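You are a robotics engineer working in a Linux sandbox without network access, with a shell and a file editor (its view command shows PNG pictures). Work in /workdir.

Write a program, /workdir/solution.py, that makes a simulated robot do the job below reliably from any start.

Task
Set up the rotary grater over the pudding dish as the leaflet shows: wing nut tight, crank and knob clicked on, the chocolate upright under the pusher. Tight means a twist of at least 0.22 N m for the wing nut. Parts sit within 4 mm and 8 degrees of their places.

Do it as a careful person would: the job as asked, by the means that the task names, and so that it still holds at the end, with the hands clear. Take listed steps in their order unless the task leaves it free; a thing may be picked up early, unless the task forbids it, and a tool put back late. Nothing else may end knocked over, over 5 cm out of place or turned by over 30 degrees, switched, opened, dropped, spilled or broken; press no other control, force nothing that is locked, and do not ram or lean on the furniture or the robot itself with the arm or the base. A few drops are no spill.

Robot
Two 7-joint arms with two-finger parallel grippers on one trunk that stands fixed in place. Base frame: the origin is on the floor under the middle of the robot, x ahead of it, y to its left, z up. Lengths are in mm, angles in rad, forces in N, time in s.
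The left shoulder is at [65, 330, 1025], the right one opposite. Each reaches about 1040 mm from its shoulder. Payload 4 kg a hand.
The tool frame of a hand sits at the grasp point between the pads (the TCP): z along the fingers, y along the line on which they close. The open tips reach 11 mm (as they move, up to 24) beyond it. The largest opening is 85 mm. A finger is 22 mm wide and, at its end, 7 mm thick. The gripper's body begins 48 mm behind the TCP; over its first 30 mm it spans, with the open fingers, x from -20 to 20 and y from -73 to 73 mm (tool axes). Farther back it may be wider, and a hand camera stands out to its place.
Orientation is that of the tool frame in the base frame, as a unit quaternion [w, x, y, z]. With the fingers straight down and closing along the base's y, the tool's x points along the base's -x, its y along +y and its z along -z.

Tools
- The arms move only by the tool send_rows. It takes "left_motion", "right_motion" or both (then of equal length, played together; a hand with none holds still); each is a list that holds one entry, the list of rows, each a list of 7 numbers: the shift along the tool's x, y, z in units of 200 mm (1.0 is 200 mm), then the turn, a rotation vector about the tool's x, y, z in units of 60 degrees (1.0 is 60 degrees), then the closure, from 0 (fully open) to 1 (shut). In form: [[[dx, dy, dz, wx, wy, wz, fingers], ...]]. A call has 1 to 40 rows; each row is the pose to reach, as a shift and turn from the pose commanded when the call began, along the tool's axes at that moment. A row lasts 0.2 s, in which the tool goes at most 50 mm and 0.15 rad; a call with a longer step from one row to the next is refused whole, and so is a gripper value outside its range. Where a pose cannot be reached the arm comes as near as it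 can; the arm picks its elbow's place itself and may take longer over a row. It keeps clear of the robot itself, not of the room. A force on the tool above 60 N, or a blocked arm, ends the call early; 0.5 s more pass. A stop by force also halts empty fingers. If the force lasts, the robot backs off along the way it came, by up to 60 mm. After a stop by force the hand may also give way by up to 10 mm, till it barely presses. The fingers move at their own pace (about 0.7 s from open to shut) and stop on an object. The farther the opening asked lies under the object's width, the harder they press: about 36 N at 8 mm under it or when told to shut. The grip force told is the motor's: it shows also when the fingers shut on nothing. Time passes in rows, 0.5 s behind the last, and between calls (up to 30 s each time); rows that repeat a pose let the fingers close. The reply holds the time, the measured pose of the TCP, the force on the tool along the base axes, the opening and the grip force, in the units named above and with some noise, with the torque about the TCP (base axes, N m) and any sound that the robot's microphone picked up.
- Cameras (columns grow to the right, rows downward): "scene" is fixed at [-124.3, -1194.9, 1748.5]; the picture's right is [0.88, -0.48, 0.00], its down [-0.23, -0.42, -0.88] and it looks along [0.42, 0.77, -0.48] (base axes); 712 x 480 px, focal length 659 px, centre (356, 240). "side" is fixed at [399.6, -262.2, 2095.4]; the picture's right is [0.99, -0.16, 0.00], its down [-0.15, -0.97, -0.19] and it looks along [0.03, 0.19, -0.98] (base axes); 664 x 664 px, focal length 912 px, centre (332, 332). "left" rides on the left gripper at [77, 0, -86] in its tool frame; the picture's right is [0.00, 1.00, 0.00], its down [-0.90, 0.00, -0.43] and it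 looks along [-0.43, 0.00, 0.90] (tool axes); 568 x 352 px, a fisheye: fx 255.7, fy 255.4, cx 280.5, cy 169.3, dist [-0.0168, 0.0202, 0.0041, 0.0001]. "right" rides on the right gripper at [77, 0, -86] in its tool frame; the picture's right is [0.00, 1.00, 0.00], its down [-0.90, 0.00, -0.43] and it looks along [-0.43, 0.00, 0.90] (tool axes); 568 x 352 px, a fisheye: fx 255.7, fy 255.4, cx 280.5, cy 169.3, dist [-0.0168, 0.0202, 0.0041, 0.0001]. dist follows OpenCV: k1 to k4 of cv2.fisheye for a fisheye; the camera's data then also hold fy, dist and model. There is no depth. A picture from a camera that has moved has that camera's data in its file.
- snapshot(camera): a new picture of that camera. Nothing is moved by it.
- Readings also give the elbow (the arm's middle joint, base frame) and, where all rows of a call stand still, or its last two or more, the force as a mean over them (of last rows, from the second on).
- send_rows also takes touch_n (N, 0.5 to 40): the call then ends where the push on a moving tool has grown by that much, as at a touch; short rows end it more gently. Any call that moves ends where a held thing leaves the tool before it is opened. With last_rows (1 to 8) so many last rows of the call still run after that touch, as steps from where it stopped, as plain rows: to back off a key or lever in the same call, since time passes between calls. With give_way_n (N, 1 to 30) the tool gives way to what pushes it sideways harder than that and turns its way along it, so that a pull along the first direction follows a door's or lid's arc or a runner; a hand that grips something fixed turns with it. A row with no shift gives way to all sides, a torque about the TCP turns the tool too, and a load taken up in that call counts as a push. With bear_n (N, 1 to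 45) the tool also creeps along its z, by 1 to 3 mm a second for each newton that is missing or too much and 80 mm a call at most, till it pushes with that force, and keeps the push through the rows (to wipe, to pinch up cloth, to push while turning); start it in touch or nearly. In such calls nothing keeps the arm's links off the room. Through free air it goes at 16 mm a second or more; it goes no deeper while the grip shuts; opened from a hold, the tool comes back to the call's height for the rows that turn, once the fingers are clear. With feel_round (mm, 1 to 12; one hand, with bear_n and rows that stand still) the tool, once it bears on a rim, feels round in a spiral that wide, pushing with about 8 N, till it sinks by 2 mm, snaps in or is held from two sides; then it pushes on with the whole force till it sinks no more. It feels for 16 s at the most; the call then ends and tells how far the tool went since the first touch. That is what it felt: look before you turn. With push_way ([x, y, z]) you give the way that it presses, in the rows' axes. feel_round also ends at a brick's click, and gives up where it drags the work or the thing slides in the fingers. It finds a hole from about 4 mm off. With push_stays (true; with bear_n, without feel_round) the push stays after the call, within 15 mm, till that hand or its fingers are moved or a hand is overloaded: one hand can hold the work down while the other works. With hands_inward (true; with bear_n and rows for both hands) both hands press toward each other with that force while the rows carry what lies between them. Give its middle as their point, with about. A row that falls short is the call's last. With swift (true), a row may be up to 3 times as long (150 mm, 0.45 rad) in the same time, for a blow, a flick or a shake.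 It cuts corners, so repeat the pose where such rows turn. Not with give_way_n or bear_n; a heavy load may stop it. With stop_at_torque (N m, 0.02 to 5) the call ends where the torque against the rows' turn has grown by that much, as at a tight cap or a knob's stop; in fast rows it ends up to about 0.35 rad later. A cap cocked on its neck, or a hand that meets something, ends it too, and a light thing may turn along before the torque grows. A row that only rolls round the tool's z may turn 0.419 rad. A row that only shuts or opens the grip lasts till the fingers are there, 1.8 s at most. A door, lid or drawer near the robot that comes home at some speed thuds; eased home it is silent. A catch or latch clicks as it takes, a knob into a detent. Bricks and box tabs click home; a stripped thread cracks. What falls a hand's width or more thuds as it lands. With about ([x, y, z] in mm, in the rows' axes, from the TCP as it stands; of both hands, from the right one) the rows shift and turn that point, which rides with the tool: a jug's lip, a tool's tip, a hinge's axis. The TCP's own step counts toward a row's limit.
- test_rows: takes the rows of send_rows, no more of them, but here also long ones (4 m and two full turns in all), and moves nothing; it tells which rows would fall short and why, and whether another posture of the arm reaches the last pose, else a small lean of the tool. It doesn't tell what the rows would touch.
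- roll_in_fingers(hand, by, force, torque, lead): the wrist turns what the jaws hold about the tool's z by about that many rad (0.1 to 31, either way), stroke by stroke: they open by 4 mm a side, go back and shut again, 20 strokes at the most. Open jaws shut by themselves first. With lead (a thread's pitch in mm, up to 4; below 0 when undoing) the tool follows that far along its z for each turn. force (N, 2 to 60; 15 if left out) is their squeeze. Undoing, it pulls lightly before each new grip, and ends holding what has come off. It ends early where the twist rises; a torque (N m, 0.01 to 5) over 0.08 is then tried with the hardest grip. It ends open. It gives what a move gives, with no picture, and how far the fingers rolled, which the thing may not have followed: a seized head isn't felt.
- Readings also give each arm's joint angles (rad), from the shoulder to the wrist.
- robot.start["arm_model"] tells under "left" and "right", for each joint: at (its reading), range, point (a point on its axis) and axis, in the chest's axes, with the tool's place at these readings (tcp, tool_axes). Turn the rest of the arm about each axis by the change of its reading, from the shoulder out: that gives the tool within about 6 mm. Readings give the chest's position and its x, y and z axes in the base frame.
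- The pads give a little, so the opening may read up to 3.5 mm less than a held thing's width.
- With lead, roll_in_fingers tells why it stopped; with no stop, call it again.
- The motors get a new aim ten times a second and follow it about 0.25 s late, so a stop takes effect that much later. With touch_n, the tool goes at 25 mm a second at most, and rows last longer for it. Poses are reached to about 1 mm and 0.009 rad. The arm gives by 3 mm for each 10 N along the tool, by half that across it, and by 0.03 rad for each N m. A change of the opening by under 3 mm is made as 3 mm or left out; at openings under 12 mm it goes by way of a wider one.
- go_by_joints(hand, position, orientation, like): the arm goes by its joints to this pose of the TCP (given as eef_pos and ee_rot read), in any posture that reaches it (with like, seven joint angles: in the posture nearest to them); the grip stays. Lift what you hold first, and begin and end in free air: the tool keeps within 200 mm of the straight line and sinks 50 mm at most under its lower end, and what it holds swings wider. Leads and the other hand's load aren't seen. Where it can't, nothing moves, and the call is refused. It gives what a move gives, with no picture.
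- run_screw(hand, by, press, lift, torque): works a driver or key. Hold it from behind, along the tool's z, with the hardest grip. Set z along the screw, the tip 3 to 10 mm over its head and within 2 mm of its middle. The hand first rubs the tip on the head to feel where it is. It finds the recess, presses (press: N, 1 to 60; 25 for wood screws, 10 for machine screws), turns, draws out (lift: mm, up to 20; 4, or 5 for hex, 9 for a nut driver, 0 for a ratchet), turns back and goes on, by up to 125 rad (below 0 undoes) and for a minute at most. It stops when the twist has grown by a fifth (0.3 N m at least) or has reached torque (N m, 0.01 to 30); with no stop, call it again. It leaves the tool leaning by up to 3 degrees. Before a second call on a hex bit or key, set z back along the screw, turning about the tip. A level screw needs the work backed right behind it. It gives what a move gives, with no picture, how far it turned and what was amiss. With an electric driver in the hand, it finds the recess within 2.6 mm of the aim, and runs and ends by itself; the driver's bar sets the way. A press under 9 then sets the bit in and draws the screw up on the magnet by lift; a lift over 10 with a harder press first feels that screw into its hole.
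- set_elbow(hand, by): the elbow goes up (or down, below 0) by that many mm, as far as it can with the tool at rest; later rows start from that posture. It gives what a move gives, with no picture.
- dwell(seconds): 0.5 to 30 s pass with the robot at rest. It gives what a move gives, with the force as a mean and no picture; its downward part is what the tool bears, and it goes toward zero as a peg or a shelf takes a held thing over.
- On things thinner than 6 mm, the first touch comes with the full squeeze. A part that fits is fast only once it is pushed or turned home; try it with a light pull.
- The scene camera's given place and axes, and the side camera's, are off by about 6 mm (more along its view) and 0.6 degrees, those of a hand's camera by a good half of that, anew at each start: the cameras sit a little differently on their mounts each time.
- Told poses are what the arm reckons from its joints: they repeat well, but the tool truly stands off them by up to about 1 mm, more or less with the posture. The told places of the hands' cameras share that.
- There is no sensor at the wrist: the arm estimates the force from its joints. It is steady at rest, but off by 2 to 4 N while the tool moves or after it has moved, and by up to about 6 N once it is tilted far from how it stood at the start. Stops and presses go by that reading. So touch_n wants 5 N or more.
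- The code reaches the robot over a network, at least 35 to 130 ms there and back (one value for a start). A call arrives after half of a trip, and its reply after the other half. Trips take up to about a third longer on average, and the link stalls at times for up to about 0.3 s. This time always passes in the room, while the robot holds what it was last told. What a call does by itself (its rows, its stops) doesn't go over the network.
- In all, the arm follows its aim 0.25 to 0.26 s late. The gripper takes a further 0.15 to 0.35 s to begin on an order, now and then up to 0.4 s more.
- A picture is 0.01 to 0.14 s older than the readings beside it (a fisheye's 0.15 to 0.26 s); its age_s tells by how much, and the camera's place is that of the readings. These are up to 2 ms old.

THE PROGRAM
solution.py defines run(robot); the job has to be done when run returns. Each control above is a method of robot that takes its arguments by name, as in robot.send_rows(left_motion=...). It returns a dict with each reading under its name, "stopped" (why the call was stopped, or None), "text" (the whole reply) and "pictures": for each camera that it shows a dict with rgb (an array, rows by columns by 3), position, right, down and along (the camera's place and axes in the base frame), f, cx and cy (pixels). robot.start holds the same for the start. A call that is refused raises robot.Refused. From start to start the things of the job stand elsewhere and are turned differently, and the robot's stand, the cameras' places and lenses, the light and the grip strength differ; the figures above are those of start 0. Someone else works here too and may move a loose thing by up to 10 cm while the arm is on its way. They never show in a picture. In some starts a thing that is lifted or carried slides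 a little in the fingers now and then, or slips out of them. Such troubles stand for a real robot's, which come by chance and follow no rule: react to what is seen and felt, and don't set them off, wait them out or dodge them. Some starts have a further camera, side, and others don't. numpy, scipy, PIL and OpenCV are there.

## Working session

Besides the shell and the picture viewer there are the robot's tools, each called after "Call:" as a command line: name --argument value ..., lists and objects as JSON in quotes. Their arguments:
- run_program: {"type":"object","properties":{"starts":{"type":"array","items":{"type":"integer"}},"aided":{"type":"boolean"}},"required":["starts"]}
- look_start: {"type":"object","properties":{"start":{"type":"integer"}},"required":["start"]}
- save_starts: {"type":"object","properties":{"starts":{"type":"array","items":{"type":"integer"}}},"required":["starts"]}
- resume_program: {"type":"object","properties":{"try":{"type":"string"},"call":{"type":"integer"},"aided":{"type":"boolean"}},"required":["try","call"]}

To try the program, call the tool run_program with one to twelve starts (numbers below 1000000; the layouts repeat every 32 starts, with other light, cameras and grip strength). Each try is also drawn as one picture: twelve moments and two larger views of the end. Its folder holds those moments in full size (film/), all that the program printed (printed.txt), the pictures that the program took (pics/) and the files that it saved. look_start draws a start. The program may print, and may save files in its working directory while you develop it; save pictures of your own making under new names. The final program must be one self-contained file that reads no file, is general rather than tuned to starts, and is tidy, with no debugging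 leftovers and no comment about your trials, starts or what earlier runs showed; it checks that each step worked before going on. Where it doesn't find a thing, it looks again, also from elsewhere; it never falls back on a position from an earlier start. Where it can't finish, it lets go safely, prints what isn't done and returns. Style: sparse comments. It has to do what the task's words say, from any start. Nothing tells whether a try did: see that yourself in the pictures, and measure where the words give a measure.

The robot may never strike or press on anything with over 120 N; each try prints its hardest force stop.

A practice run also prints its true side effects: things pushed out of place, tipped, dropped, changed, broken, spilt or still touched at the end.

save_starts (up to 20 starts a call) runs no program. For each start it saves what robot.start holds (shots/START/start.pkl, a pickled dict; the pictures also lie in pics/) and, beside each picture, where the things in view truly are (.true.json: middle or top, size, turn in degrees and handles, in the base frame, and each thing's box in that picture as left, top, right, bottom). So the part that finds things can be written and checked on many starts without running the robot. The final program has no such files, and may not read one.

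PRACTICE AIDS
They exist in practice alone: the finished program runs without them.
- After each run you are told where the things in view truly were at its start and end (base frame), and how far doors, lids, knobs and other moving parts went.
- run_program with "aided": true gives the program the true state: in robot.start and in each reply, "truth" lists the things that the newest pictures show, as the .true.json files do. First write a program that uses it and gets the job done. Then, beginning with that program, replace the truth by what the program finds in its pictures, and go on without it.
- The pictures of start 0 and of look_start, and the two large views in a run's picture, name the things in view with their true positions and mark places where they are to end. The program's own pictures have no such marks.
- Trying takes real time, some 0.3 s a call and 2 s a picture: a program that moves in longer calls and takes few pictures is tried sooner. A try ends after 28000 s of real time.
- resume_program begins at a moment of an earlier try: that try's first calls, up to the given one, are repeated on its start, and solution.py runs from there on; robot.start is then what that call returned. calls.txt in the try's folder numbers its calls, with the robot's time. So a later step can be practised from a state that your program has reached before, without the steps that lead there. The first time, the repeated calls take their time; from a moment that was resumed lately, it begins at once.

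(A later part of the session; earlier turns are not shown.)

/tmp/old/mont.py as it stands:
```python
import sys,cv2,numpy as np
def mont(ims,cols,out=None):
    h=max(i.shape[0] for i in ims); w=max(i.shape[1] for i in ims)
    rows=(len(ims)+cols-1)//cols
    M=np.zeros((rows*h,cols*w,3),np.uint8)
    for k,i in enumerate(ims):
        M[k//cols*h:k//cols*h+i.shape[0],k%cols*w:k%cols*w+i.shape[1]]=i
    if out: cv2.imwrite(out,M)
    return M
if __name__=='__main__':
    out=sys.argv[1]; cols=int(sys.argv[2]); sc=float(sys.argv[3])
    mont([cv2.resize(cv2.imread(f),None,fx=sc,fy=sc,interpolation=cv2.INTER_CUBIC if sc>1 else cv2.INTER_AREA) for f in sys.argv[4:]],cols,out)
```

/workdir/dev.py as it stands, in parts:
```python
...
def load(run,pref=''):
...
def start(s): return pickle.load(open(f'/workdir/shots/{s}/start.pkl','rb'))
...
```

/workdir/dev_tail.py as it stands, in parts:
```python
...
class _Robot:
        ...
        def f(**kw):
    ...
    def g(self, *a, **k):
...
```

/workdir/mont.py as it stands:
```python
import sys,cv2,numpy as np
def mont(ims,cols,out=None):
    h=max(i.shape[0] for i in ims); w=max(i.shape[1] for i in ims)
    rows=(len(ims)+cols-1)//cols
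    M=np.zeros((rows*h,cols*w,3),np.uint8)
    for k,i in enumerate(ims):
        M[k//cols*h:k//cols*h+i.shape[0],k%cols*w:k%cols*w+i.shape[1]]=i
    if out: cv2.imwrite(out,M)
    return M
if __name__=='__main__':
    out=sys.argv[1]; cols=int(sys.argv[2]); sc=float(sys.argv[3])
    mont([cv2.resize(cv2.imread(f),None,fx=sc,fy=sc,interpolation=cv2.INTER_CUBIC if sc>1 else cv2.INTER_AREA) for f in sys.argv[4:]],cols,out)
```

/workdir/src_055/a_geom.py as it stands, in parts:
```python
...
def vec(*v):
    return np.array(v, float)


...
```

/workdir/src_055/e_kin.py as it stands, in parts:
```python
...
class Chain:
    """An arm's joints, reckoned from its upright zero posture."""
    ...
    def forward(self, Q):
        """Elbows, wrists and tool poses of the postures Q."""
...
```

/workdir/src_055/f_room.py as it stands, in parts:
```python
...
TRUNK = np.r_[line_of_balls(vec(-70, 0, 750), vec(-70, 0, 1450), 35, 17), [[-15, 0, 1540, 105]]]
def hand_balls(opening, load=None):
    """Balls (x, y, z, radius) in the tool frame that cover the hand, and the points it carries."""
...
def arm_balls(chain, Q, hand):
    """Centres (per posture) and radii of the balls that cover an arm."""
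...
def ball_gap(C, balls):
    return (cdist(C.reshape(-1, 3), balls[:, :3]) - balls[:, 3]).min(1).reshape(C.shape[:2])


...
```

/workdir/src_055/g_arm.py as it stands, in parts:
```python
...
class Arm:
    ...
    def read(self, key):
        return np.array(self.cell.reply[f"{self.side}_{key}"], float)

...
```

```bash
cd /workdir && cat src/e_kin.py && cat > v/q1.py <<'E'
exec(open('/workdir/dev.py').read())
import pickle
def loadq(d):
    S=[]
    with open(d+'/q.pkl','rb') as f:
        while f.peek(1): S.append(pickle.load(f))
    return S
S=loadq('runs/056_start107')
for n,tag,name,kw,st in S:
    if 319<=n<=338:
        q0,T0,q1,T1,el=st['left']
        print(n,name,'from',q0,'\n    like',np.array(kw.get('like',[])),'\n    got ',q1,T1[:3,3],'asked',np.array(kw.get('position',[])),'z',T1[:3,2])
E
./py v/q1.py
```

```text
# ---------------------------------------------------------------- kinematics

def spin(axis, angles):
    return Rotation.from_rotvec(np.outer(angles, axis)).as_matrix()


def euler_zyz(R, sign):
    return np.c_[np.arctan2(sign * R[:, 1, 2], sign * R[:, 0, 2]), sign * np.arccos(np.clip(R[:, 2, 2], -1, 1)),
                 np.arctan2(sign * R[:, 2, 1], -sign * R[:, 2, 0])]


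class Chain:
    """An arm's joints, reckoned from its upright zero posture."""

    def __init__(self, model, chest):
        T, points, axes = np.eye(4), [], []
        for p, a, q in zip(model["point"], model["axis"], model["at"]):
            points.append(apply(T, p))
            axes.append(T[:3, :3] @ unit(vec(*a)))
            R = rot(-axes[-1] * q)
            T = pose(points[-1] - R @ points[-1], R) @ T
        self.points, self.axes = np.array(points) + chest, np.round(axes)
        self.tool = moved(T @ pose(model["tcp"], np.transpose(model["tool_axes"])), chest)
        self.tool[:3, :3] = np.round(self.tool[:3, :3])
        self.signs = self.axes.sum(1)
        self.limits = np.array(model["range"])
        self.shoulder = vec(*self.points[0, :2], self.points[1, 2])
        self.upper, self.fore, self.hand = np.diff([*self.points[1::2, 2], self.tool[2, 3]])

    def forward(self, Q):
        """Elbows, wrists and tool poses of the postures Q."""
        Q = np.atleast_2d(Q)
        R, t, joints = np.tile(np.eye(3), (len(Q), 1, 1)), np.zeros((len(Q), 3)), []
        for p, a, q in zip(self.points, self.axes, Q.T):
            joints.append(R @ p + t)
            R = R @ spin(a, q)
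            t = joints[-1] - R @ p
        T = np.tile(np.eye(4), (len(Q), 1, 1))
        T[:, :3, :3], T[:, :3, 3] = R @ self.tool[:3, :3], R @ self.tool[:3, 3] + t
        return joints[3], joints[5], T

    def inverse(self, T, swivels, signs=((1, 1), (-1, 1), (1, -1), (-1, -1))):
        """Postures that reach T with the elbow swung by these angles from straight up."""
        wrist = T[:3, 3] - self.hand * T[:3, 2]
        swivel = np.radians(np.tile(swivels, len(signs)))[:, None]
        s2, s6 = np.repeat(signs, len(swivels), 0).T
        aim = np.tile(wrist, (len(swivel), 1))
        for _ in range(3):
            d = np.linalg.norm(aim - self.shoulder, axis=1, keepdims=True)
            n = (aim - self.shoulder) / d
            up = unit(EZ - n * n[:, 2:])
            c = np.clip((d * d + self.upper ** 2 - self.fore ** 2) / (2 * d * self.upper), -0.9999, 0.9999)
            u = c * n + np.sqrt(1 - c * c) * (np.cos(swivel) * up + np.sin(swivel) * np.cross(n, up))
            f = unit(n * d - self.upper * u)
            y = unit(np.cross(u, f))
            last = np.stack([np.cross(y, f), y, f], 1) @ T[:3, :3] @ self.tool[:3, :3].T
            Q = np.c_[euler_zyz(np.stack([np.cross(y, u), y, u], 2), s2), np.arccos(np.clip((u * f).sum(1), -1, 1)),
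                      euler_zyz(last, s6)] * self.signs
            miss = wrist - self.forward(Q)[1]
            aim = aim + miss
        return Q[np.linalg.norm(miss, axis=1) < 6]

    def drift(self, q, poses):
        """The postures that the arm takes by itself, moving its joints least, as its tool goes through these poses."""
        Q = []
        for T in poses:
            for _ in range(3):
                misses = np.array([np.r_[(T[:3, 3] - A[:3, 3]) / 1000, rotvec(T @ inv(A))]
                                   for A in self.forward(np.r_[q[None], q + 1e-4 * np.eye(7)])[2]])
                J = (misses[0] - misses[1:]).T / 1e-4
                q = q + J.T @ np.linalg.solve(J @ J.T + 2e-4 * np.eye(6), misses[0])
            Q.append(q)
        return np.array(Q)

    def within_reach(self, T):
        return np.linalg.norm(T[..., :3, 3] - self.hand * T[..., :3, 2] - self.shoulder, axis=-1) < self.upper + self.fore - 8

    def slack(self, Q):
        """How far each posture stays from the joints' ends, rad."""
        return np.minimum(Q - self.limits[:, 0], self.limits[:, 1] - Q).min(-1)


def quaternion(T):
    x, y, z, w = Rotation.from_matrix(T[:3, :3]).as_quat()
    return [float(w), float(x), float(y), float(z)]


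def read_pose(reply, side):
    w, x, y, z = reply[side + "_ee_rot"]
    return pose(reply[side + "_eef_pos"], Rotation.from_quat([x, y, z, w]).as_matrix())
319 send_rows from [-1.55 -1.37 -0.94  2.05  1.49 -1.45 -0.96] 
    like [] 
    got  [-1.55 -1.31 -0.89  2.1   1.54 -1.48 -0.88] [ 478.2   59.3 1030.4] asked [] z [ 0.7  -0.18 -0.69]
322 go_by_joints from [-1.55 -1.31 -0.89  2.1   1.54 -1.48 -0.88] 
    like [-1.61 -1.24 -0.71  1.99  1.29 -1.27 -0.58] 
    got  [-1.55 -1.19 -0.76  1.99  1.32 -1.18 -0.56] [ 546.1   75.3 1240.7] asked [ 546.7    75.36 1240.04] z [ 0.95 -0.18 -0.25]
323 go_by_joints from [-1.55 -1.19 -0.76  1.99  1.32 -1.18 -0.56] 
    like [-1.61 -1.17 -0.63  1.93  1.17 -1.11 -0.4 ] 
    got  [-1.02 -0.6  -1.06  1.92  0.81 -0.2   0.51] [ 547.    99.7 1363.8] asked [ 546.87   99.56 1363.87] z [ 0.99 -0.13  0.02]
324 go_by_joints from [-1.02 -0.6  -1.06  1.92  0.81 -0.2   0.51] 
    like [-1.68 -1.15 -0.48  1.85  0.99 -1.02 -0.22] 
    got  [-0.32 -0.28 -0.84  1.84  2.21  0.58 -0.35] [ 509.3  126.  1505.1] asked [ 509.29  126.02 1505.19] z [ 0.94 -0.08  0.34]
325 go_by_joints from [-0.32 -0.28 -0.84  1.84  2.21  0.58 -0.35] 
    like [-1.81 -0.99 -0.06  1.6   0.44 -0.56  0.44] 
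    got  [ 0.02 -0.43 -0.55  1.59  2.61  1.11  0.18] [ 196.8  212.2 1808.1] asked [ 197.07  211.75 1808.06] z [0.25 0.15 0.96]
326 go_by_joints from [ 0.02 -0.43 -0.55  1.59  2.61  1.11  0.18] 
    like [-1.59 -0.67  0.03  1.69  0.15  0.14  0.59] 
    got  [-0.39 -0.49 -0.59  1.47  1.89  1.    0.4 ] [ 266.7  355.6 1755.7] asked [  30.28  617.98 1642.79] z [0.43 0.59 0.69]
327 send_rows from [-0.39 -0.49 -0.59  1.47  1.89  1.    0.4 ] 
    like [] 
    got  [-0.39 -0.51 -0.63  1.43  1.87  0.99  0.48] [ 250.4  329.6 1769.6] asked [] z [0.43 0.56 0.71]
328 send_rows from [-0.39 -0.51 -0.63  1.43  1.87  0.99  0.48] 
    like [] 
    got  [-0.41 -0.46 -0.65  1.28  1.84  0.97  0.6 ] [ 250.7  330.1 1804.7] asked [] z [0.43 0.56 0.71]
329 send_rows from [-0.41 -0.46 -0.65  1.28  1.84  0.97  0.6 ] 
    like [] 
    got  [-0.44 -0.39 -0.7   1.12  1.8   0.95  0.73] [ 251.2  329.9 1839.8] asked [] z [0.43 0.56 0.71]
330 send_rows from [-0.44 -0.39 -0.7   1.12  1.8   0.95  0.73] 
    like [] 
    got  [-0.49 -0.38 -0.82  1.01  1.76  1.    0.85] [ 230.9  304.4 1853.4] asked [] z [0.43 0.56 0.71]
331 go_by_joints from [-0.49 -0.38 -0.82  1.01  1.76  1.    0.85] 
    like [-0.37 -0.51 -0.48  1.04  1.49  1.    0.86] 
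    got  [-0.39 -0.52 -0.47  1.04  1.47  0.98  0.86] [ 154.8  403.9 1828.6] asked [ 155.24  404.13 1828.65] z [0.39 0.7  0.6 ]
332 go_by_joints from [-0.39 -0.52 -0.47  1.04  1.47  0.98  0.86] 
    like [-0.15 -0.6  -0.45  1.22  1.03  1.36  0.92] 
    got  [-0.16 -0.61 -0.44  1.22  1.02  1.35  0.92] [ 213.1  410.7 1628.3] asked [ 213.51  410.13 1628.28] z [0.7  0.71 0.07]
333 go_by_joints from [-0.16 -0.61 -0.44  1.22  1.02  1.35  0.92] 
    like [ 0.07 -0.69 -0.41  1.4   0.57  1.72  0.99] 
    got  [ 0.09 -0.69 -0.41  1.4   0.57  1.72  0.98] [ 190.3  345.9 1409.1] asked [ 190.04  345.57 1409.14] z [ 0.74  0.43 -0.51]
334 go_by_joints from [ 0.09 -0.69 -0.41  1.4   0.57  1.72  0.98] 
    like [ 0.31 -0.53 -0.    1.87  0.    1.8   1.26] 
    got  [ 0.32 -0.53  0.    1.87  0.    1.8   1.25] [ 149.3  299.8 1149.9] asked [ 150.  300. 1150.] z [ 0.  0. -1.]
335 send_rows from [ 0.32 -0.53  0.    1.87  0.    1.8   1.25] 
    like [] 
    got  [ 0.32 -0.53  0.    1.87  0.    1.8   1.25] [ 149.6  300.  1150.2] asked [] z [ 0.  0. -1.]
336 go_by_joints from [ 0.32 -0.53  0.    1.87  0.    1.8   1.25] 
    like [ 0.23  0.16  0.11  1.37 -0.23  1.72  0.14] 
    got  [ 0.32 -0.53  0.    1.87  0.    1.8   1.25] [ 149.6  300.  1150.2] asked [ 396.14 -215.47 1153.49] z [ 0.  0. -1.]
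337 go_by_joints from [ 0.32 -0.53  0.    1.87  0.    1.8   1.25] 
    like [ 0.15  0.84  0.22  0.87 -0.45  1.64 -0.98] 
    got  [ 0.32 -0.53  0.    1.87  0.    1.8   1.25] [ 149.6  300.  1150.2] asked [ 625.7 -198.7  975. ] z [ 0.  0. -1.]
338 send_rows from [ 0.32 -0.53  0.    1.87  0.    1.8   1.25] 
    like [] 
    got  [ 0.32 -0.53  0.    1.87  0.    1.8   1.25] [ 149.6  300.  1150.2] asked [] z [ 0.  0. -1.]
```

```bash
cd /workdir && cat > v/q2.py <<'E'
import pickle,glob,numpy as np
np.set_printoptions(precision=2,suppress=True,linewidth=160)
def loadq(p):
    S=[]
    with open(p,'rb') as f:
        try:
            while f.peek(1): S.append(pickle.load(f))
        except Exception: pass
    return S
D=[];runs=0
for p in sorted(glob.glob('runs/0[3-5]*/q.pkl')):
    S=loadq(p); runs+=1
    for k,(n,tag,name,kw,st) in enumerate(S):
        if name=='go_by_joints' and 'like' in kw:
            q0,T0,q1,T1,el=st[kw['hand']]
            d=np.abs(q1-kw['like']).max(); D.append(d)
            nxt=S[k+1] if k+1<len(S) else None
            if d>0.3: print(p.split('/')[1],n,tag,kw['hand'][0],round(d,2),np.array(kw['like']),q1,'miss',round(np.linalg.norm(T1[:3,3]-kw['position'])),'next',nxt and nxt[2][:4])
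D=np.array(D); print(runs,len(D),[(t,int((D>t).sum())) for t in (0.05,0.1,0.15,0.2,0.3,0.5,1)])
E
./py v/q2.py | cut -c1-200 | tail -60; grep -c REFUSED runs/0[3-5]*/trace.txt | grep -v ":0" | tr '\n' ' '
```

```text
037_start24 105 take_nut l 0.32 [-1.62 -1.62 -0.8   1.8  -1.79  1.42  0.54] [-1.48 -1.41 -1.07  1.8  -1.63  1.1   0.6 ] miss 1 next go_b
040_start5 902 find_missing_ l 0.31 [ 0.9  -0.03  0.    1.94  0.51  0.95 -1.15] [ 0.59 -0.02 -0.3   1.93  0.5   0.94 -1.13] miss 0 next go_b
049_start24 80 take_washer l 0.79 [-1.57 -1.25 -0.11  1.92 -0.96  1.7   0.48] [-0.83 -0.98 -0.6   1.9  -0.32  1.07 -0.31] miss 1 next send
049_start24 109 take_nut l 0.4 [-1.7  -1.47 -1.    1.71 -1.92  1.09  0.74] [-1.58 -1.18 -1.35  1.71 -1.76  0.69  0.89] miss 0 next go_b
049_start85 459 take_hopper l 0.77 [-1.75 -1.42 -0.78  1.21 -0.67  1.5  -0.79] [-1.58 -1.03 -1.5   1.2   0.09  1.33 -1.33] miss 0 next go_b
049_start85 460 take_hopper l 0.6 [-1.65 -1.29 -1.13  1.29  0.08  1.39 -0.96] [-1.61 -0.94 -1.73  1.29  0.66  1.54 -1.42] miss 1 next go_b
049_start85 461 take_hopper l 0.98 [-1.74 -1.61 -0.67  1.39  0.06  1.46 -0.51] [-1.51 -1.03 -1.65  1.38  0.87  1.84 -1.27] miss 0 next go_b
049_start85 462 take_hopper l 0.33 [-1.62 -1.21 -1.    1.53  0.61  1.65 -0.91] [-1.5  -0.95 -1.33  1.52  0.84  1.89 -1.19] miss 0 next send
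056_start107 323 take_crank l 0.92 [-1.61 -1.17 -0.63  1.93  1.17 -1.11 -0.4 ] [-1.02 -0.6  -1.06  1.92  0.81 -0.2   0.51] miss 0 next go_b
056_start107 324 take_crank l 1.6 [-1.68 -1.15 -0.48  1.85  0.99 -1.02 -0.22] [-0.32 -0.28 -0.84  1.84  2.21  0.58 -0.35] miss 0 next go_b
056_start107 325 take_crank l 2.17 [-1.81 -0.99 -0.06  1.6   0.44 -0.56  0.44] [ 0.02 -0.43 -0.55  1.59  2.61  1.11  0.18] miss 1 next go_b
056_start107 326 take_crank l 1.74 [-1.59 -0.67  0.03  1.69  0.15  0.14  0.59] [-0.39 -0.49 -0.59  1.47  1.89  1.    0.4 ] miss 371 next send
111 22240 [(0.05, 5718), (0.1, 885), (0.15, 176), (0.2, 33), (0.3, 12), (0.5, 8), (1, 3)]
runs/031_start11/trace.txt:1 runs/031_start19/trace.txt:1 runs/031_start23/trace.txt:1 runs/035_start21/trace.txt:1 runs/036_start27/trace.txt:10 runs/037_start24/trace.txt:3 runs/038_start50/trace.txt:14 runs/040_start9/trace.txt:1 runs/042_start29/trace.txt:1 runs/042_start5/trace.txt:6 runs/049_start16/trace.txt:3 runs/049_start24/trace.txt:7 runs/049_start85/trace.txt:5 runs/056_start107/trace.txt:2 
```

```bash
cd /workdir && cat > v/q3.py <<'E'
exec(open('/workdir/dev.py').read())
def loadq(p):
    S=[]
    with open(p,'rb') as f:
        try:
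            while f.peek(1): S.append(pickle.load(f))
        except Exception: pass
    return S
st0=start(0)
ch={s:Chain(st0['arm_model'][s],vec(*st0['chest position'])) for s in('left','right')}
print(ch['left'].shoulder,ch['left'].upper,ch['left'].fore, ch['left'].limits.T)
R=[]
for p in sorted(glob.glob('runs/0[3-5]*/q.pkl')):
    for n,tag,name,kw,st in loadq(p):
        if name=='go_by_joints' and 'like' in kw:
            q0,T0,q1,T1,el=st[kw['hand']]
            R.append((p.split('/')[1],n,kw['hand'],np.array(kw['like']),q1,el))
pickle.dump(R,open('v/hops.pkl','wb'))
for side in ch:
    r=[x for x in R if x[2]==side]
    L=np.array([x[3] for x in r]); G=np.array([x[4] for x in r]); d=np.abs(L-G).max(1)
    C,rad=arm_balls(ch[side],L,hand_balls(40)); g=ball_gap(C,TRUNK)-rad
    e,w,T=ch[side].forward(L); e2,w2,_=ch[side].forward(G)
    print(side,len(r),'trunk gap pct',np.percentile(g.min(1),[0,0.1,1,5,50]))
    for k in np.argsort(-d)[:14]:
        print(' ',r[k][0],r[k][1],round(d[k],2),'elbow',e[k].round(),'->',e2[k].round(),'wrist',w[k].round(),'gap',g[k].min().round(),g[k].argmin())
    near=np.argsort(g.min(1))[:14]
    print(' nearest:')
    for k in near: print(' ',r[k][0],r[k][1],round(d[k],2),'elbow',e[k].round(),'->',e2[k].round(),'gap',g[k].min().round(),g[k].argmin())
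E
./py v/q3.py
```

```text
[  60.1  330.  1024.7] 420.7560762295211 314.2926547750942 [[-3.05 -2.2  -3.05  0.03 -3.05 -2.04 -3.05]
 [ 3.05  2.2   3.05  2.53  3.05  2.04  3.05]]
left 9823 trunk gap pct [ 18.6   33.75  39.05  64.28 152.58]
  056_start107 325 2.17 elbow [ 140.  -13. 1254.] -> [-120.  340. 1405.] wrist [ 120.  166. 1511.] gap 52.0 10
  056_start107 326 1.74 elbow [  59.   68. 1354.] -> [-128.  260. 1394.] wrist [  51.  335. 1518.] gap 39.0 5
  056_start107 324 1.6 elbow [  97.  -54. 1193.] -> [ -56.  299. 1428.] wrist [ 219.  149. 1400.] gap 73.0 5
  049_start85 461 0.98 elbow [ 125.  -85. 1003.] -> [  26.  -33. 1236.] wrist [ 330. -117. 1240.] gap 93.0 3
  056_start107 323 0.92 elbow [  69.  -59. 1185.] -> [ -73.  128. 1369.] wrist [ 240.  141. 1358.] gap 48.0 5
  049_start24 80 0.79 elbow [  54.  -70. 1155.] -> [-182.   76. 1257.] wrist [  93.  122. 1400.] gap 38.0 4
  049_start85 459 0.77 elbow [ 125.  -81. 1085.] -> [  53.  -35. 1234.] wrist [ 348. -123. 1303.] gap 94.0 3
  049_start85 460 0.6 elbow [  85.  -76. 1134.] -> [  61.  -13. 1269.] wrist [ 364. -103. 1277.] gap 66.0 4
  049_start24 109 0.4 elbow [ 104.  -87. 1061.] -> [  55.  -62. 1178.] wrist [ 360.    6. 1220.] gap 79.0 3
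  049_start85 462 0.33 elbow [  70.  -65. 1168.] -> [  27.  -16. 1263.] wrist [ 335.   -8. 1327.] gap 51.0 4
  037_start24 105 0.32 elbow [  73.  -90. 1000.] -> [  15.  -84. 1085.] wrist [ 294.  -17. 1212.] gap 57.0 3
  040_start5 902 0.31 elbow [  56.  343. 1445.] -> [  54.  341. 1445.] wrist [ 235.  106. 1341.] gap 161.0 9
  036_start61 541 0.27 elbow [  69.  326. 1445.] -> [  71.  326. 1445.] wrist [ 230.   65. 1514.] gap 91.0 10
  037_start24 542 0.26 elbow [ -86.  187. 1393.] -> [ -86.  189. 1393.] wrist [ 205.  189. 1513.] gap 64.0 6
 nearest:
  042_start5 585 0.06 elbow [  36.  -59. 1183.] -> [  23.  -54. 1194.] gap 19.0 5
  042_start5 602 0.03 elbow [  55.  -23. 1254.] -> [  47.  -18. 1261.] gap 25.0 5
  036_start43 309 0.04 elbow [  57.   26. 1316.] -> [  51.   35. 1325.] gap 27.0 5
  036_start61 484 0.0 elbow [  45.  103. 1379.] -> [  45.  104. 1379.] gap 27.0 5
  049_start16 364 0.01 elbow [  16.  143. 1399.] -> [  17.  144. 1400.] gap 30.0 5
  040_start17 190 0.03 elbow [  26.  141. 1399.] -> [  30.  145. 1402.] gap 30.0 5
  049_start85 420 0.05 elbow [  41.  -90. 1002.] -> [  33.  -90. 1013.] gap 30.0 4
  036_start43 310 0.02 elbow [  30.  139. 1399.] -> [  29.  143. 1400.] gap 30.0 5
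  038_start53 420 0.08 elbow [ 44. -90. 999.] -> [  30.  -90. 1015.] gap 33.0 4
  036_start43 311 0.02 elbow [ -90.  160. 1379.] -> [ -91.  157. 1377.] gap 33.0 8
  042_start5 587 0.07 elbow [  49.  -69. 1158.] -> [  33.  -64. 1171.] gap 34.0 4
  036_start61 3 0.05 elbow [  65.  116. 1387.] -> [  63.  107. 1382.] gap 35.0 5
  037_start38 150 0.03 elbow [  59.  129. 1395.] -> [  55.  139. 1400.] gap 35.0 5
  049_start85 419 0.06 elbow [ 48. -87. 969.] -> [ 38. -88. 982.] gap 35.0 4
right 12417 trunk gap pct [ 29.56  35.37  41.25  71.77 194.96]
  045_start9 510 0.27 elbow [ 374. -481. 1261.] -> [ 395. -445. 1252.] wrist [ 608. -272. 1259.] gap 336.0 0
  044_start1 298 0.24 elbow [  -1. -722.  884.] -> [ -54. -730.  960.] wrist [ 211. -623. 1094.] gap 357.0 0
  045_start9 402 0.22 elbow [ 253. -401. 1392.] -> [ 257. -404. 1389.] wrist [ 451. -163. 1338.] gap 304.0 0
  049_start24 72 0.2 elbow [  64. -298. 1445.] -> [  62. -293. 1444.] wrist [ 361. -196. 1448.] gap 150.0 5
  045_start18 455 0.2 elbow [  41. -319. 1445.] -> [  42. -324. 1445.] wrist [ 340. -347. 1541.] gap 164.0 5
  044_start1 69 0.2 elbow [  45. -322. 1445.] -> [  45. -324. 1445.] wrist [ 287. -125. 1409.] gap 158.0 8
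  041_start1 411 0.19 elbow [  99. -266. 1439.] -> [  96. -254. 1437.] wrist [ 399. -186. 1485.] gap 134.0 5
  037_start34 111 0.19 elbow [  48. -317. 1445.] -> [  48. -316. 1445.] wrist [ 315. -155. 1476.] gap 159.0 6
  036_start60 73 0.19 elbow [  83. -271. 1441.] -> [  80. -260. 1440.] wrist [ 385. -181. 1445.] gap 132.0 5
  038_start49 46 0.18 elbow [  77. -319. 1445.] -> [  79. -322. 1445.] wrist [ 271.  -94. 1342.] gap 165.0 6
  035_start16 39 0.18 elbow [  76. -320. 1445.] -> [  78. -323. 1445.] wrist [ 267.  -93. 1341.] gap 163.0 8
  049_start11 44 0.18 elbow [  74. -322. 1445.] -> [  76. -325. 1445.] wrist [ 269.  -98. 1342.] gap 166.0 7
  040_start2 110 0.18 elbow [  47. -319. 1445.] -> [  48. -316. 1445.] wrist [ 314. -156. 1476.] gap 160.0 6
  037_start39 110 0.17 elbow [  52. -311. 1445.] -> [  51. -309. 1445.] wrist [ 319. -153. 1492.] gap 155.0 6
 nearest:
  049_start13 234 0.04 elbow [-114. -124. 1348.] -> [-113. -109. 1339.] gap 30.0 5
  038_start51 195 0.02 elbow [-136. -121. 1333.] -> [-137. -112. 1326.] gap 31.0 6
  041_start14 423 0.06 elbow [  44. -130. 1395.] -> [  51. -135. 1398.] gap 31.0 5
  056_start115 222 0.03 elbow [-119. -127. 1347.] -> [-116. -117. 1342.] gap 33.0 6
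  038_start45 214 0.01 elbow [ -70. -136. 1375.] -> [ -69. -137. 1376.] gap 34.0 5
  041_start1 19 0.03 elbow [  57. -132. 1396.] -> [  50. -135. 1398.] gap 35.0 5
  036_start61 24 0.0 elbow [  67. -108. 1382.] -> [  68. -108. 1382.] gap 35.0 5
  045_start9 54 0.03 elbow [  35. -150. 1404.] -> [  32. -143. 1401.] gap 35.0 5
  036_start61 23 0.01 elbow [  65. -117. 1388.] -> [  68. -115. 1386.] gap 35.0 5
  044_start9 55 0.03 elbow [  38. -149. 1404.] -> [  36. -143. 1401.] gap 35.0 5
  040_start9 51 0.03 elbow [  36. -149. 1404.] -> [  34. -143. 1401.] gap 35.0 5
  036_start35 26 0.02 elbow [  60. -128. 1394.] -> [  57. -129. 1394.] gap 35.0 5
  049_start29 40 0.02 elbow [  41. -147. 1403.] -> [  40. -143. 1401.] gap 35.0 5
  049_start29 41 0.0 elbow [  40. -147. 1403.] -> [  40. -148. 1404.] gap 35.0 5
```

```bash
cd /workdir && cat > v/q4.py <<'E'
exec(open('/workdir/dev.py').read())
st0=start(0)
ch={s:Chain(st0['arm_model'][s],vec(*st0['chest position'])) for s in('left','right')}
R=pickle.load(open('v/hops.pkl','rb'))
for side,sg in (('left',1),('right',-1)):
    r=[x for x in R if x[2]==side]
    L=np.array([x[3] for x in r]); G=np.array([x[4] for x in r]); d=np.abs(L-G).max(1)
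    e,w,T=ch[side].forward(L); e2,w2,_=ch[side].forward(G)
    y=e[:,1]*sg
    print(side,[(t,int((y<t).sum()),len({r[k][0] for k in np.where(y<t)[0]})) for t in (50,0,-20,-40,-60)])
    for k in np.where(y<-20)[0][np.argsort(e[y<-20,0])]:
        print(' ',r[k][0],r[k][1],round(d[k],2),e[k].round(),e2[k].round(),L[k][:3],G[k][:3])
E
./py v/q4.py | awk 'NR%2==1 || /0\.[3-9]/' | cut -c1-130 | tail -75; grep -h -B1 -A1 REFUSED runs/036_start27/trace.txt runs/038_start50/trace.txt runs/049_start16/trace.txt | cut -c1-150 | head -30
```

```text
  035_start10 320 0.06 [ 105.   26. 1245.] [  97.   15. 1262.] [1.48 1.01 1.94] [1.5  0.96 1.9 ]
  038_start42 374 0.06 [ 105.   26. 1245.] [  97.   16. 1262.] [1.48 1.01 1.94] [1.5  0.96 1.9 ]
  038_start42 375 0.06 [ 105.   26. 1245.] [  97.   15. 1262.] [1.48 1.01 1.94] [1.5  0.96 1.9 ]
  035_start8 341 0.06 [ 106.   30. 1238.] [  99.   23. 1251.] [-1.72 -1.03 -1.22] [-1.71 -0.99 -1.26]
  035_start8 349 0.06 [ 106.   30. 1238.] [  98.   21. 1254.] [-1.72 -1.03 -1.22] [-1.71 -0.98 -1.26]
  038_start40 360 0.06 [ 106.   30. 1238.] [  99.   21. 1254.] [-1.72 -1.03 -1.22] [-1.71 -0.98 -1.26]
  038_start40 352 0.06 [ 106.   30. 1238.] [  99.   22. 1252.] [-1.72 -1.03 -1.22] [-1.71 -0.99 -1.26]
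  040_start29 118 0.03 [ 106.   50. 1199.] [ 101.   47. 1208.] [-1.71 -1.13 -0.98] [-1.7  -1.11 -1.  ]
  040_start29 25 0.03 [ 106.   50. 1199.] [  98.   47. 1209.] [-1.71 -1.13 -0.98] [-1.69 -1.1  -1.01]
  049_start29 24 0.03 [ 106.   50. 1199.] [  98.   47. 1209.] [-1.71 -1.13 -0.98] [-1.69 -1.1  -1.01]
  042_start29 25 0.03 [ 106.   50. 1199.] [  97.   46. 1210.] [-1.71 -1.13 -0.98] [-1.69 -1.1  -1.01]
  037_start39 28 0.01 [ 106.   21. 1253.] [ 105.   22. 1251.] [-1.73 -0.98 -1.41] [-1.73 -0.99 -1.41]
  056_start115 399 0.04 [ 107.   71. 1145.] [ 101.   68. 1155.] [-1.71 -1.27 -1.1 ] [-1.7  -1.24 -1.12]
  045_start9 40 0.04 [ 107.   37. 1226.] [ 101.   32. 1236.] [-1.72 -1.06 -1.17] [-1.71 -1.03 -1.2 ]
  042_start11 497 0.01 [ 107.   37. 1225.] [ 105.   36. 1228.] [-1.72 -1.06 -1.18] [-1.72 -1.05 -1.19]
  049_start3 25 0.01 [ 107.   24. 1247.] [ 109.   24. 1247.] [-1.73 -1.   -1.42] [-1.74 -1.   -1.42]
  041_start10 292 0.06 [ 109.   69. 1150.] [  98.   65. 1165.] [-1.71 -1.26 -0.96] [-1.69 -1.22 -0.99]
  049_start24 28 0.01 [ 110.   24. 1246.] [ 109.   26. 1244.] [-1.74 -1.   -1.43] [-1.74 -1.01 -1.42]
  036_start24 26 0.0 [ 110.   24. 1246.] [ 111.   25. 1245.] [-1.74 -1.   -1.43] [-1.74 -1.   -1.43]
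  035_start7 28 0.01 [ 110.   25. 1245.] [ 111.   26. 1243.] [-1.74 -1.   -1.44] [-1.74 -1.01 -1.43]
  037_start34 28 0.0 [ 110.   40. 1220.] [ 110.   40. 1218.] [-1.73 -1.07 -1.24] [-1.73 -1.08 -1.24]
  045_start2 28 0.02 [ 110.   39. 1221.] [ 108.   37. 1226.] [-1.73 -1.07 -1.23] [-1.73 -1.06 -1.25]
  049_start29 267 0.04 [ 111.   59. 1177.] [ 109.   55. 1187.] [-1.73 -1.19 -1.3 ] [-1.72 -1.16 -1.34]
  042_start29 272 0.04 [ 112.   59. 1178.] [ 109.   55. 1187.] [-1.73 -1.18 -1.3 ] [-1.72 -1.16 -1.33]
  044_start18 83 0.07 [ 113.   71. 1140.] [ 103.   66. 1161.] [1.48 1.28 2.1 ] [1.5  1.23 2.05]
  041_start4 51 0.07 [ 114.   50. 1197.] [ 105.   44. 1213.] [-1.74 -1.13 -1.15] [-1.71 -1.09 -1.19]
  036_start27 25 0.01 [ 115.   39. 1220.] [ 112.   37. 1224.] [-1.74 -1.07 -1.23] [-1.74 -1.06 -1.25]
  038_start50 85 0.07 [ 115.   71. 1140.] [ 104.   67. 1158.] [1.47 1.28 2.1 ] [1.5  1.23 2.05]
  038_start50 86 0.07 [ 115.   75. 1126.] [ 106.   71. 1144.] [1.47 1.31 2.07] [1.49 1.27 2.03]
  041_start14 26 0.02 [ 117.   38. 1221.] [ 115.   36. 1226.] [-1.75 -1.07 -1.23] [-1.75 -1.06 -1.25]
  044_start14 26 0.01 [ 117.   38. 1221.] [ 117.   38. 1221.] [-1.75 -1.07 -1.23] [-1.75 -1.07 -1.24]
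  036_start60 149 0.05 [ 117.   52. 1192.] [ 115.   48. 1201.] [-1.74 -1.15 -1.17] [-1.74 -1.12 -1.22]
  035_start8 21 0.0 [ 118.   36. 1224.] [ 117.   37. 1223.] [-1.75 -1.06 -1.19] [-1.75 -1.06 -1.19]
  049_start29 282 0.01 [ 118.   39. 1218.] [ 120.   41. 1215.] [-1.76 -1.08 -1.52] [-1.76 -1.09 -1.51]
  036_start60 148 0.04 [ 119.   74. 1127.] [ 115.   73. 1135.] [-1.74 -1.31 -1.25] [-1.73 -1.29 -1.29]
  049_start29 256 0.06 [ 119.   22. 1248.] [ 109.   14. 1261.] [-1.76 -1.   -1.02] [-1.74 -0.96 -1.06]
  044_start6 442 0.05 [ 121.   61. 1167.] [ 119.   57. 1179.] [1.45 1.21 1.63] [1.45 1.18 1.59]
  042_start29 287 0.01 [ 121.   38. 1220.] [ 122.   39. 1217.] [-1.77 -1.07 -1.53] [-1.77 -1.08 -1.52]
  041_start7 502 0.01 [ 121.   28. 1238.] [ 119.   28. 1238.] [1.42 1.03 0.83] [1.43 1.03 0.84]
  037_start39 153 0.07 [ 122.   28. 1238.] [ 111.   19. 1254.] [1.44 1.03 2.06] [1.47 0.98 2.01]
  035_start7 149 0.07 [ 123.   28. 1238.] [ 111.   19. 1255.] [1.44 1.03 2.06] [1.47 0.98 2.01]
  040_start19 409 0.06 [ 125.   27. 1239.] [ 117.   18. 1254.] [-1.78 -1.02 -1.19] [-1.76 -0.98 -1.23]
  056_start115 411 0.07 [ 125.   26. 1239.] [ 116.   17. 1257.] [-1.78 -1.02 -1.19] [-1.76 -0.97 -1.23]
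  036_start60 123 0.05 [ 125.   68. 1145.] [ 117.   65. 1159.] [-1.75 -1.27 -1.1 ] [-1.74 -1.23 -1.14]
  042_start29 261 0.04 [ 125.   26. 1239.] [ 120.   20. 1250.] [-1.78 -1.02 -1.2 ] [-1.77 -0.99 -1.24]
  041_start10 310 0.03 [ 127.   67. 1147.] [ 124.   65. 1155.] [-1.76 -1.26 -1.17] [-1.75 -1.24 -1.2 ]
  044_start6 443 0.05 [ 132.   75. 1113.] [ 129.   73. 1126.] [1.43 1.35 1.74] [1.43 1.31 1.7 ]
  044_start6 455 0.03 [ 132.   27. 1236.] [ 132.   22. 1243.] [1.4  1.03 1.57] [1.4  1.01 1.55]
  041_start10 311 0.02 [ 134.   44. 1204.] [ 132.   41. 1210.] [-1.79 -1.12 -1.25] [-1.79 -1.1  -1.27]
  045_start18 149 0.06 [ 136.   47. 1196.] [ 128.   40. 1213.] [1.41 1.14 1.99] [1.43 1.09 1.94]
  045_start18 150 0.07 [ 137.   52. 1185.] [ 128.   44. 1206.] [1.41 1.17 1.96] [1.43 1.11 1.91]
  038_start50 143 0.07 [ 138.   52. 1185.] [ 130.   45. 1204.] [1.41 1.17 1.96] [1.42 1.12 1.92]
  035_start18 85 0.08 [ 139.   79. 1083.] [ 126.   78. 1103.] [1.42 1.42 2.18] [1.45 1.37 2.13]
  038_start50 114 0.04 [ 140.   43. 1204.] [ 138.   39. 1212.] [1.39 1.12 1.66] [1.4  1.09 1.62]
  045_start18 85 0.07 [ 140.   77. 1098.] [ 128.   75. 1116.] [1.41 1.38 2.21] [1.44 1.34 2.16]
  042_start29 271 0.02 [ 149.   37. 1211.] [ 148.   34. 1216.] [-1.84 -1.1  -1.46] [-1.84 -1.08 -1.48]
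  036_start60 147 0.03 [ 151.   68. 1128.] [ 150.   67. 1133.] [-1.82 -1.31 -1.29] [-1.82 -1.3  -1.31]
  045_start1 21 0.03 [ 155.   44. 1194.] [ 149.   42. 1202.] [-1.84 -1.14 -1.03] [-1.83 -1.12 -1.06]
  041_start1 22 0.03 [ 155.   44. 1194.] [ 149.   42. 1200.] [-1.84 -1.14 -1.03] [-1.83 -1.13 -1.06]
  049_start1 19 0.03 [ 155.   44. 1194.] [ 149.   41. 1203.] [-1.84 -1.14 -1.03] [-1.83 -1.12 -1.06]
  054_start97 28 0.03 [ 156.   43. 1194.] [ 148.   41. 1203.] [-1.84 -1.14 -1.02] [-1.83 -1.12 -1.05]
  038_start45 433 0.04 [ 159.   24. 1230.] [ 152.   18. 1243.] [-1.87 -1.05 -1.2 ] [-1.86 -1.01 -1.24]
  038_start46 57 0.04 [ 166.   35. 1205.] [ 159.   31. 1218.] [-1.88 -1.12 -1.15] [-1.86 -1.08 -1.18]
  040_start9 487 0.0 [ 168.   24. 1225.] [ 168.   25. 1224.] [1.31 1.06 1.96] [1.31 1.06 1.96]
  044_start9 38 0.03 [ 170.   26. 1221.] [ 169.   23. 1227.] [-1.9  -1.07 -1.22] [-1.9  -1.06 -1.25]
  040_start9 34 0.02 [ 170.   26. 1221.] [ 168.   23. 1227.] [-1.9  -1.07 -1.22] [-1.89 -1.06 -1.25]
  041_start10 305 0.04 [ 174.   50. 1164.] [ 167.   47. 1178.] [-1.88 -1.22 -1.06] [-1.87 -1.19 -1.1 ]
  038_start45 428 0.04 [ 179.   38. 1192.] [ 172.   33. 1205.] [-1.91 -1.15 -1.16] [-1.89 -1.11 -1.19]
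  036_start60 138 0.01 [ 199.   53. 1132.] [ 201.   51. 1133.] [-1.94 -1.3  -1.33] [-1.95 -1.29 -1.33]
  044_start18 475 0.03 [ 202.   30. 1190.] [ 197.   28. 1198.] [-1.97 -1.15 -1.08] [-1.96 -1.13 -1.11]
  045_start18 84 0.07 [ 206.   28. 1192.] [ 195.   24. 1209.] [1.22 1.15 2.06] [1.24 1.1  2.02]
  049_start29 257 0.02 [ 210.   25. 1194.] [ 210.   23. 1197.] [-2.   -1.14 -1.52] [-2.   -1.13 -1.54]
  038_start48 371 0.06 [ 210.   20. 1203.] [ 208.   13. 1219.] [1.2  1.12 1.67] [1.2  1.08 1.6 ]
  042_start29 270 0.04 [ 214.   23. 1194.] [ 212.   20. 1202.] [-2.01 -1.14 -1.52] [-2.01 -1.12 -1.56]
  037_start41 106 0.05 [ 225.   20. 1189.] [ 216.   18. 1203.] [-2.04 -1.16 -1.16] [-2.02 -1.12 -1.2 ]
[658 2581s]      . go_b l [ 251.5  310.  1196.2] F [-1.2 -0.5  0.5] Mz 0.02 sw 11 2073 nut [(-58.0, 942.0)] op 44.4  
[658 2581s]    REFUSED go_by_joints it found no way there; nothing moved
[659 2582s]      . go_b l [ 256.6  258.9 1169.3] F [-1.3 -0.4  0.7] Mz 0.04 sw 22 2073 nut [(-58.0, 942.0)] op 44.4  
[659 2582s]    REFUSED go_by_joints it found no way there; nothing moved
[660 2583s]      . go_b l [ 259.   235.8 1148.4] F [-2.2 -0.6 -1.1] Mz -0.04 sw 29 2073 nut [(-58.0, 942.0)] op 44.4  
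[660 2583s]    REFUSED go_by_joints it found no way there; nothing moved
[661 2584s]      . send l [ 261.3  214.9 1115.3] F [-2.9 -1.5  0.4] Mz -0.01 sw 37 2073 nut [(-58.0, 942.0)] op 44.4  
[661 2584s]    REFUSED go_by_joints it found no way there; nothing moved
[661 2584s]    REFUSED go_by_joints it found no way there; nothing moved
[661 2584s]    REFUSED go_by_joints it found no way there; nothing moved
[662 2584s]      . send l [ 288.   199.5 1116.4] F [-1.7  0.9 -1.2] Mz -0.21 sw 35 2073 nut [(-58.0, 942.0)] op 44.4  
[662 2585s]    REFUSED go_by_joints it found no way there; nothing moved
[663 2585s]      . send l [ 319.6  178.8 1114.2] F [-2.5 -1.5 -0.9] Mz -0.02 sw 33 2073 nut [(-58.0, 942.0)] op 44.4  
[663 2585s]    REFUSED go_by_joints it found no way there; nothing moved
[663 2585s]    REFUSED go_by_joints it found no way there; nothing moved
[664 2586s]      . send l [ 350.5  155.4 1107.1] F [-3.  -1.6 -1.2] Mz -0.05 sw 29 2073 nut [(-58.0, 942.0)] op 44.4  
[664 2586s]    REFUSED go_by_joints it found no way there; nothing moved
[665 2586s]      . send l [ 387.3  128.3 1094.6] F [-1.9 -0.4  0. ] Mz -0.06 sw 25 2073 nut [(-58.0, 942.0)] op 44.4  
--
[372 957s]    take <crank right c31 w25 lean 30/64 cam -0.7 n9 to [ 609.4 -146.2 1007.5]>
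[372 964s]     REFUSED go_by_joints it found no way there; nothing moved
[372 964s]     REFUSED go_by_joints it found no way there; nothing moved
[372 964s]     REFUSED go_by_joints it found no way there; nothing moved
[373 966s]       . send l [ 559.6   -3.1 1158.3] F [1.4 2.2 0.1] Mz -0.42 op 62.7  
[373 966s]     REFUSED go_by_joints it found no way there; nothing moved
[374 968s]       . send l [ 558.4   47.8 1222.2] F [1.5 1.9 0.9] Mz -0.27 op 62.7  
[374 968s]     REFUSED go_by_joints it found no way there; nothing moved
[374 968s]     REFUSED go_by_joints it found no way there; nothing moved
[375 969s]       . send l [ 542.    85.9 1289.7] F [3.2 2.6 0.8] Mz -0.5 op 62.7  
[375 969s]     REFUSED go_by_joints it found no way there; nothing moved
```

```bash
cd /workdir; sed -n 218,243p src/j_watch.py; grep -n "choc" dev_tail.py | cut -c1-260; grep -h "measure_choc\|choc meas\|CHOC" runs/0[45]*/trace.txt | cut -c1-200 | tail -50; W=200 ./tr.sh 56 115 | grep -B3 -A3 "isn't tight" | head -20
```

```text
    def chute_filled(self, view):
        """Does the chute look brown inside, against the grey round it? In its dark, only the hue shows the chocolate."""
        top = self.at["housing"] @ SEATS["pusher"].pose
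        patches = plane(range(-6, 7), range(-6, 7), 0), np.c_[circle(21), np.zeros(24)][None]
        inside, wall = (view.project(apply(top, P)) for P in patches)
        brown, grey = (brownness(view.sample(view.channels, uv).mean((0, 1))) for uv in (inside, wall))
        return view.sees(inside).all() and brown > grey + 0.14

    def measure_chocolate(self, views):
        """The chocolate's offsets from the chute's middle, and its twist."""
        hopper = refit(views[:1], "hopper", self.at["hopper"], self.at, SEATED, WIDE[1:]).pose
        top = moved(self.at["housing"], (hopper - self.at["hopper"])[:3, 3] * (1, 1, 0)) @ SEATS["pusher"].pose
        P, twists = plane(np.arange(-20, 20.1, 0.5), np.arange(-20, 20.1, 0.5), 0), np.arange(-16, 17)
        near, far = np.sort(np.abs(P[..., :2]), -1).transpose(2, 0, 1)
        square = ((11.2 - far) * np.exp(-0.5 * ((11.2 - far) / 1.5) ** 2) * (near < 10)).astype(np.float32)
        middle, scores = far < 6, []
        for twist in twists:
            spots = apply(top @ turn(EZ, twist), P)
            channels = np.mean([view.sample(view.channels, view.project(spots)) for view in views], 0)
            hue = brownness(channels, np.median(channels[middle, 0]) + 1e-3)
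            scores.append(cv2.filter2D(np.clip(hue - np.median(hue[middle]), -0.5, 0.15).astype(np.float32), -1, square)[middle])
        best = np.max(scores, 1)
        x, y, _ = apply(turn(EZ, twists[best.argmax()]), P[middle][scores[best.argmax()].argmax()])
        return x, np.clip(y, -3, 3), np.average(twists, weights=np.maximum(best - 0.85 * best.max(), 1e-9))

    def locate_wings(self, view):
7:NAMES={'grater base':'base','grater housing':'housing','thick washer':'washer','pudding dish':'dish','grater drum':'drum','grater hopper':'hopper','chocolate chunk':'chocolate','grater pusher':'pusher','wing nut':'nut','grater crank':'crank','crank knob':'kn
73:        elif name == 'measure_chocolate':
74:            t = self.robot.truth; log(name, _show(r), 'true', (vec(*t['chocolate']['centre']) - t['hopper']['centre']) @ self.at['housing'][:3, :3] if 'chocolate' in t and 'hopper' in t else ''); _EV.append(f'choc{np.round(r,1)}')
84:            T = _BEST[0].pose if name == 'sits' and _BEST[0].pose is not None and n != 'chocolate' else self.at[n]
101:for _n in ('locate', 'locate_assembly', 'locate_in_hand', 'sits', 'locate_crank', 'locate_wings', 'measure_chocolate', 'watch', 'shut_in'): _wrap(Job, _n, quiet=True)
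[1148 1280s]    measure_chocolate -0.47 -2.01 0.95 true [ -0.9  -2.  -12. ]
[552 838s]    measure_chocolate -2.63 -2.37 -2.70 true [ -3.   -1.9 -12. ]
[679 958s]    measure_chocolate -0.96 -2.02 -0.62 true [ -1.  -2. -12.]
[521 806s]    measure_chocolate 0.00 -2.00 -0.37 true [ -0.9  -2.  -12. ]
[510 760s]    measure_chocolate -3.03 -1.95 -1.23 true [ -3.  -2. -12.]
[649 901s]    measure_chocolate 1.86 -2.13 -2.71 true [  3.  -1. -12.]
[562 893s]    measure_chocolate -2.42 -1.63 3.48 true [ -2.   -1.1 -13. ]
[519 769s]    measure_chocolate 1.50 1.00 -0.38 true [  0.8   2.1 -12. ]
[530 807s]    measure_chocolate -0.50 -2.00 -0.67 true [  1.1  -3.  -13. ]
195 strain 0.08 idle -0.18
202 strain 0.22 idle -0.18
210 strain -0.04 idle 0.04
216 !! tighten Trouble("the wing nut isn't tight yet")
216 recover
220 step
220 tighten
```

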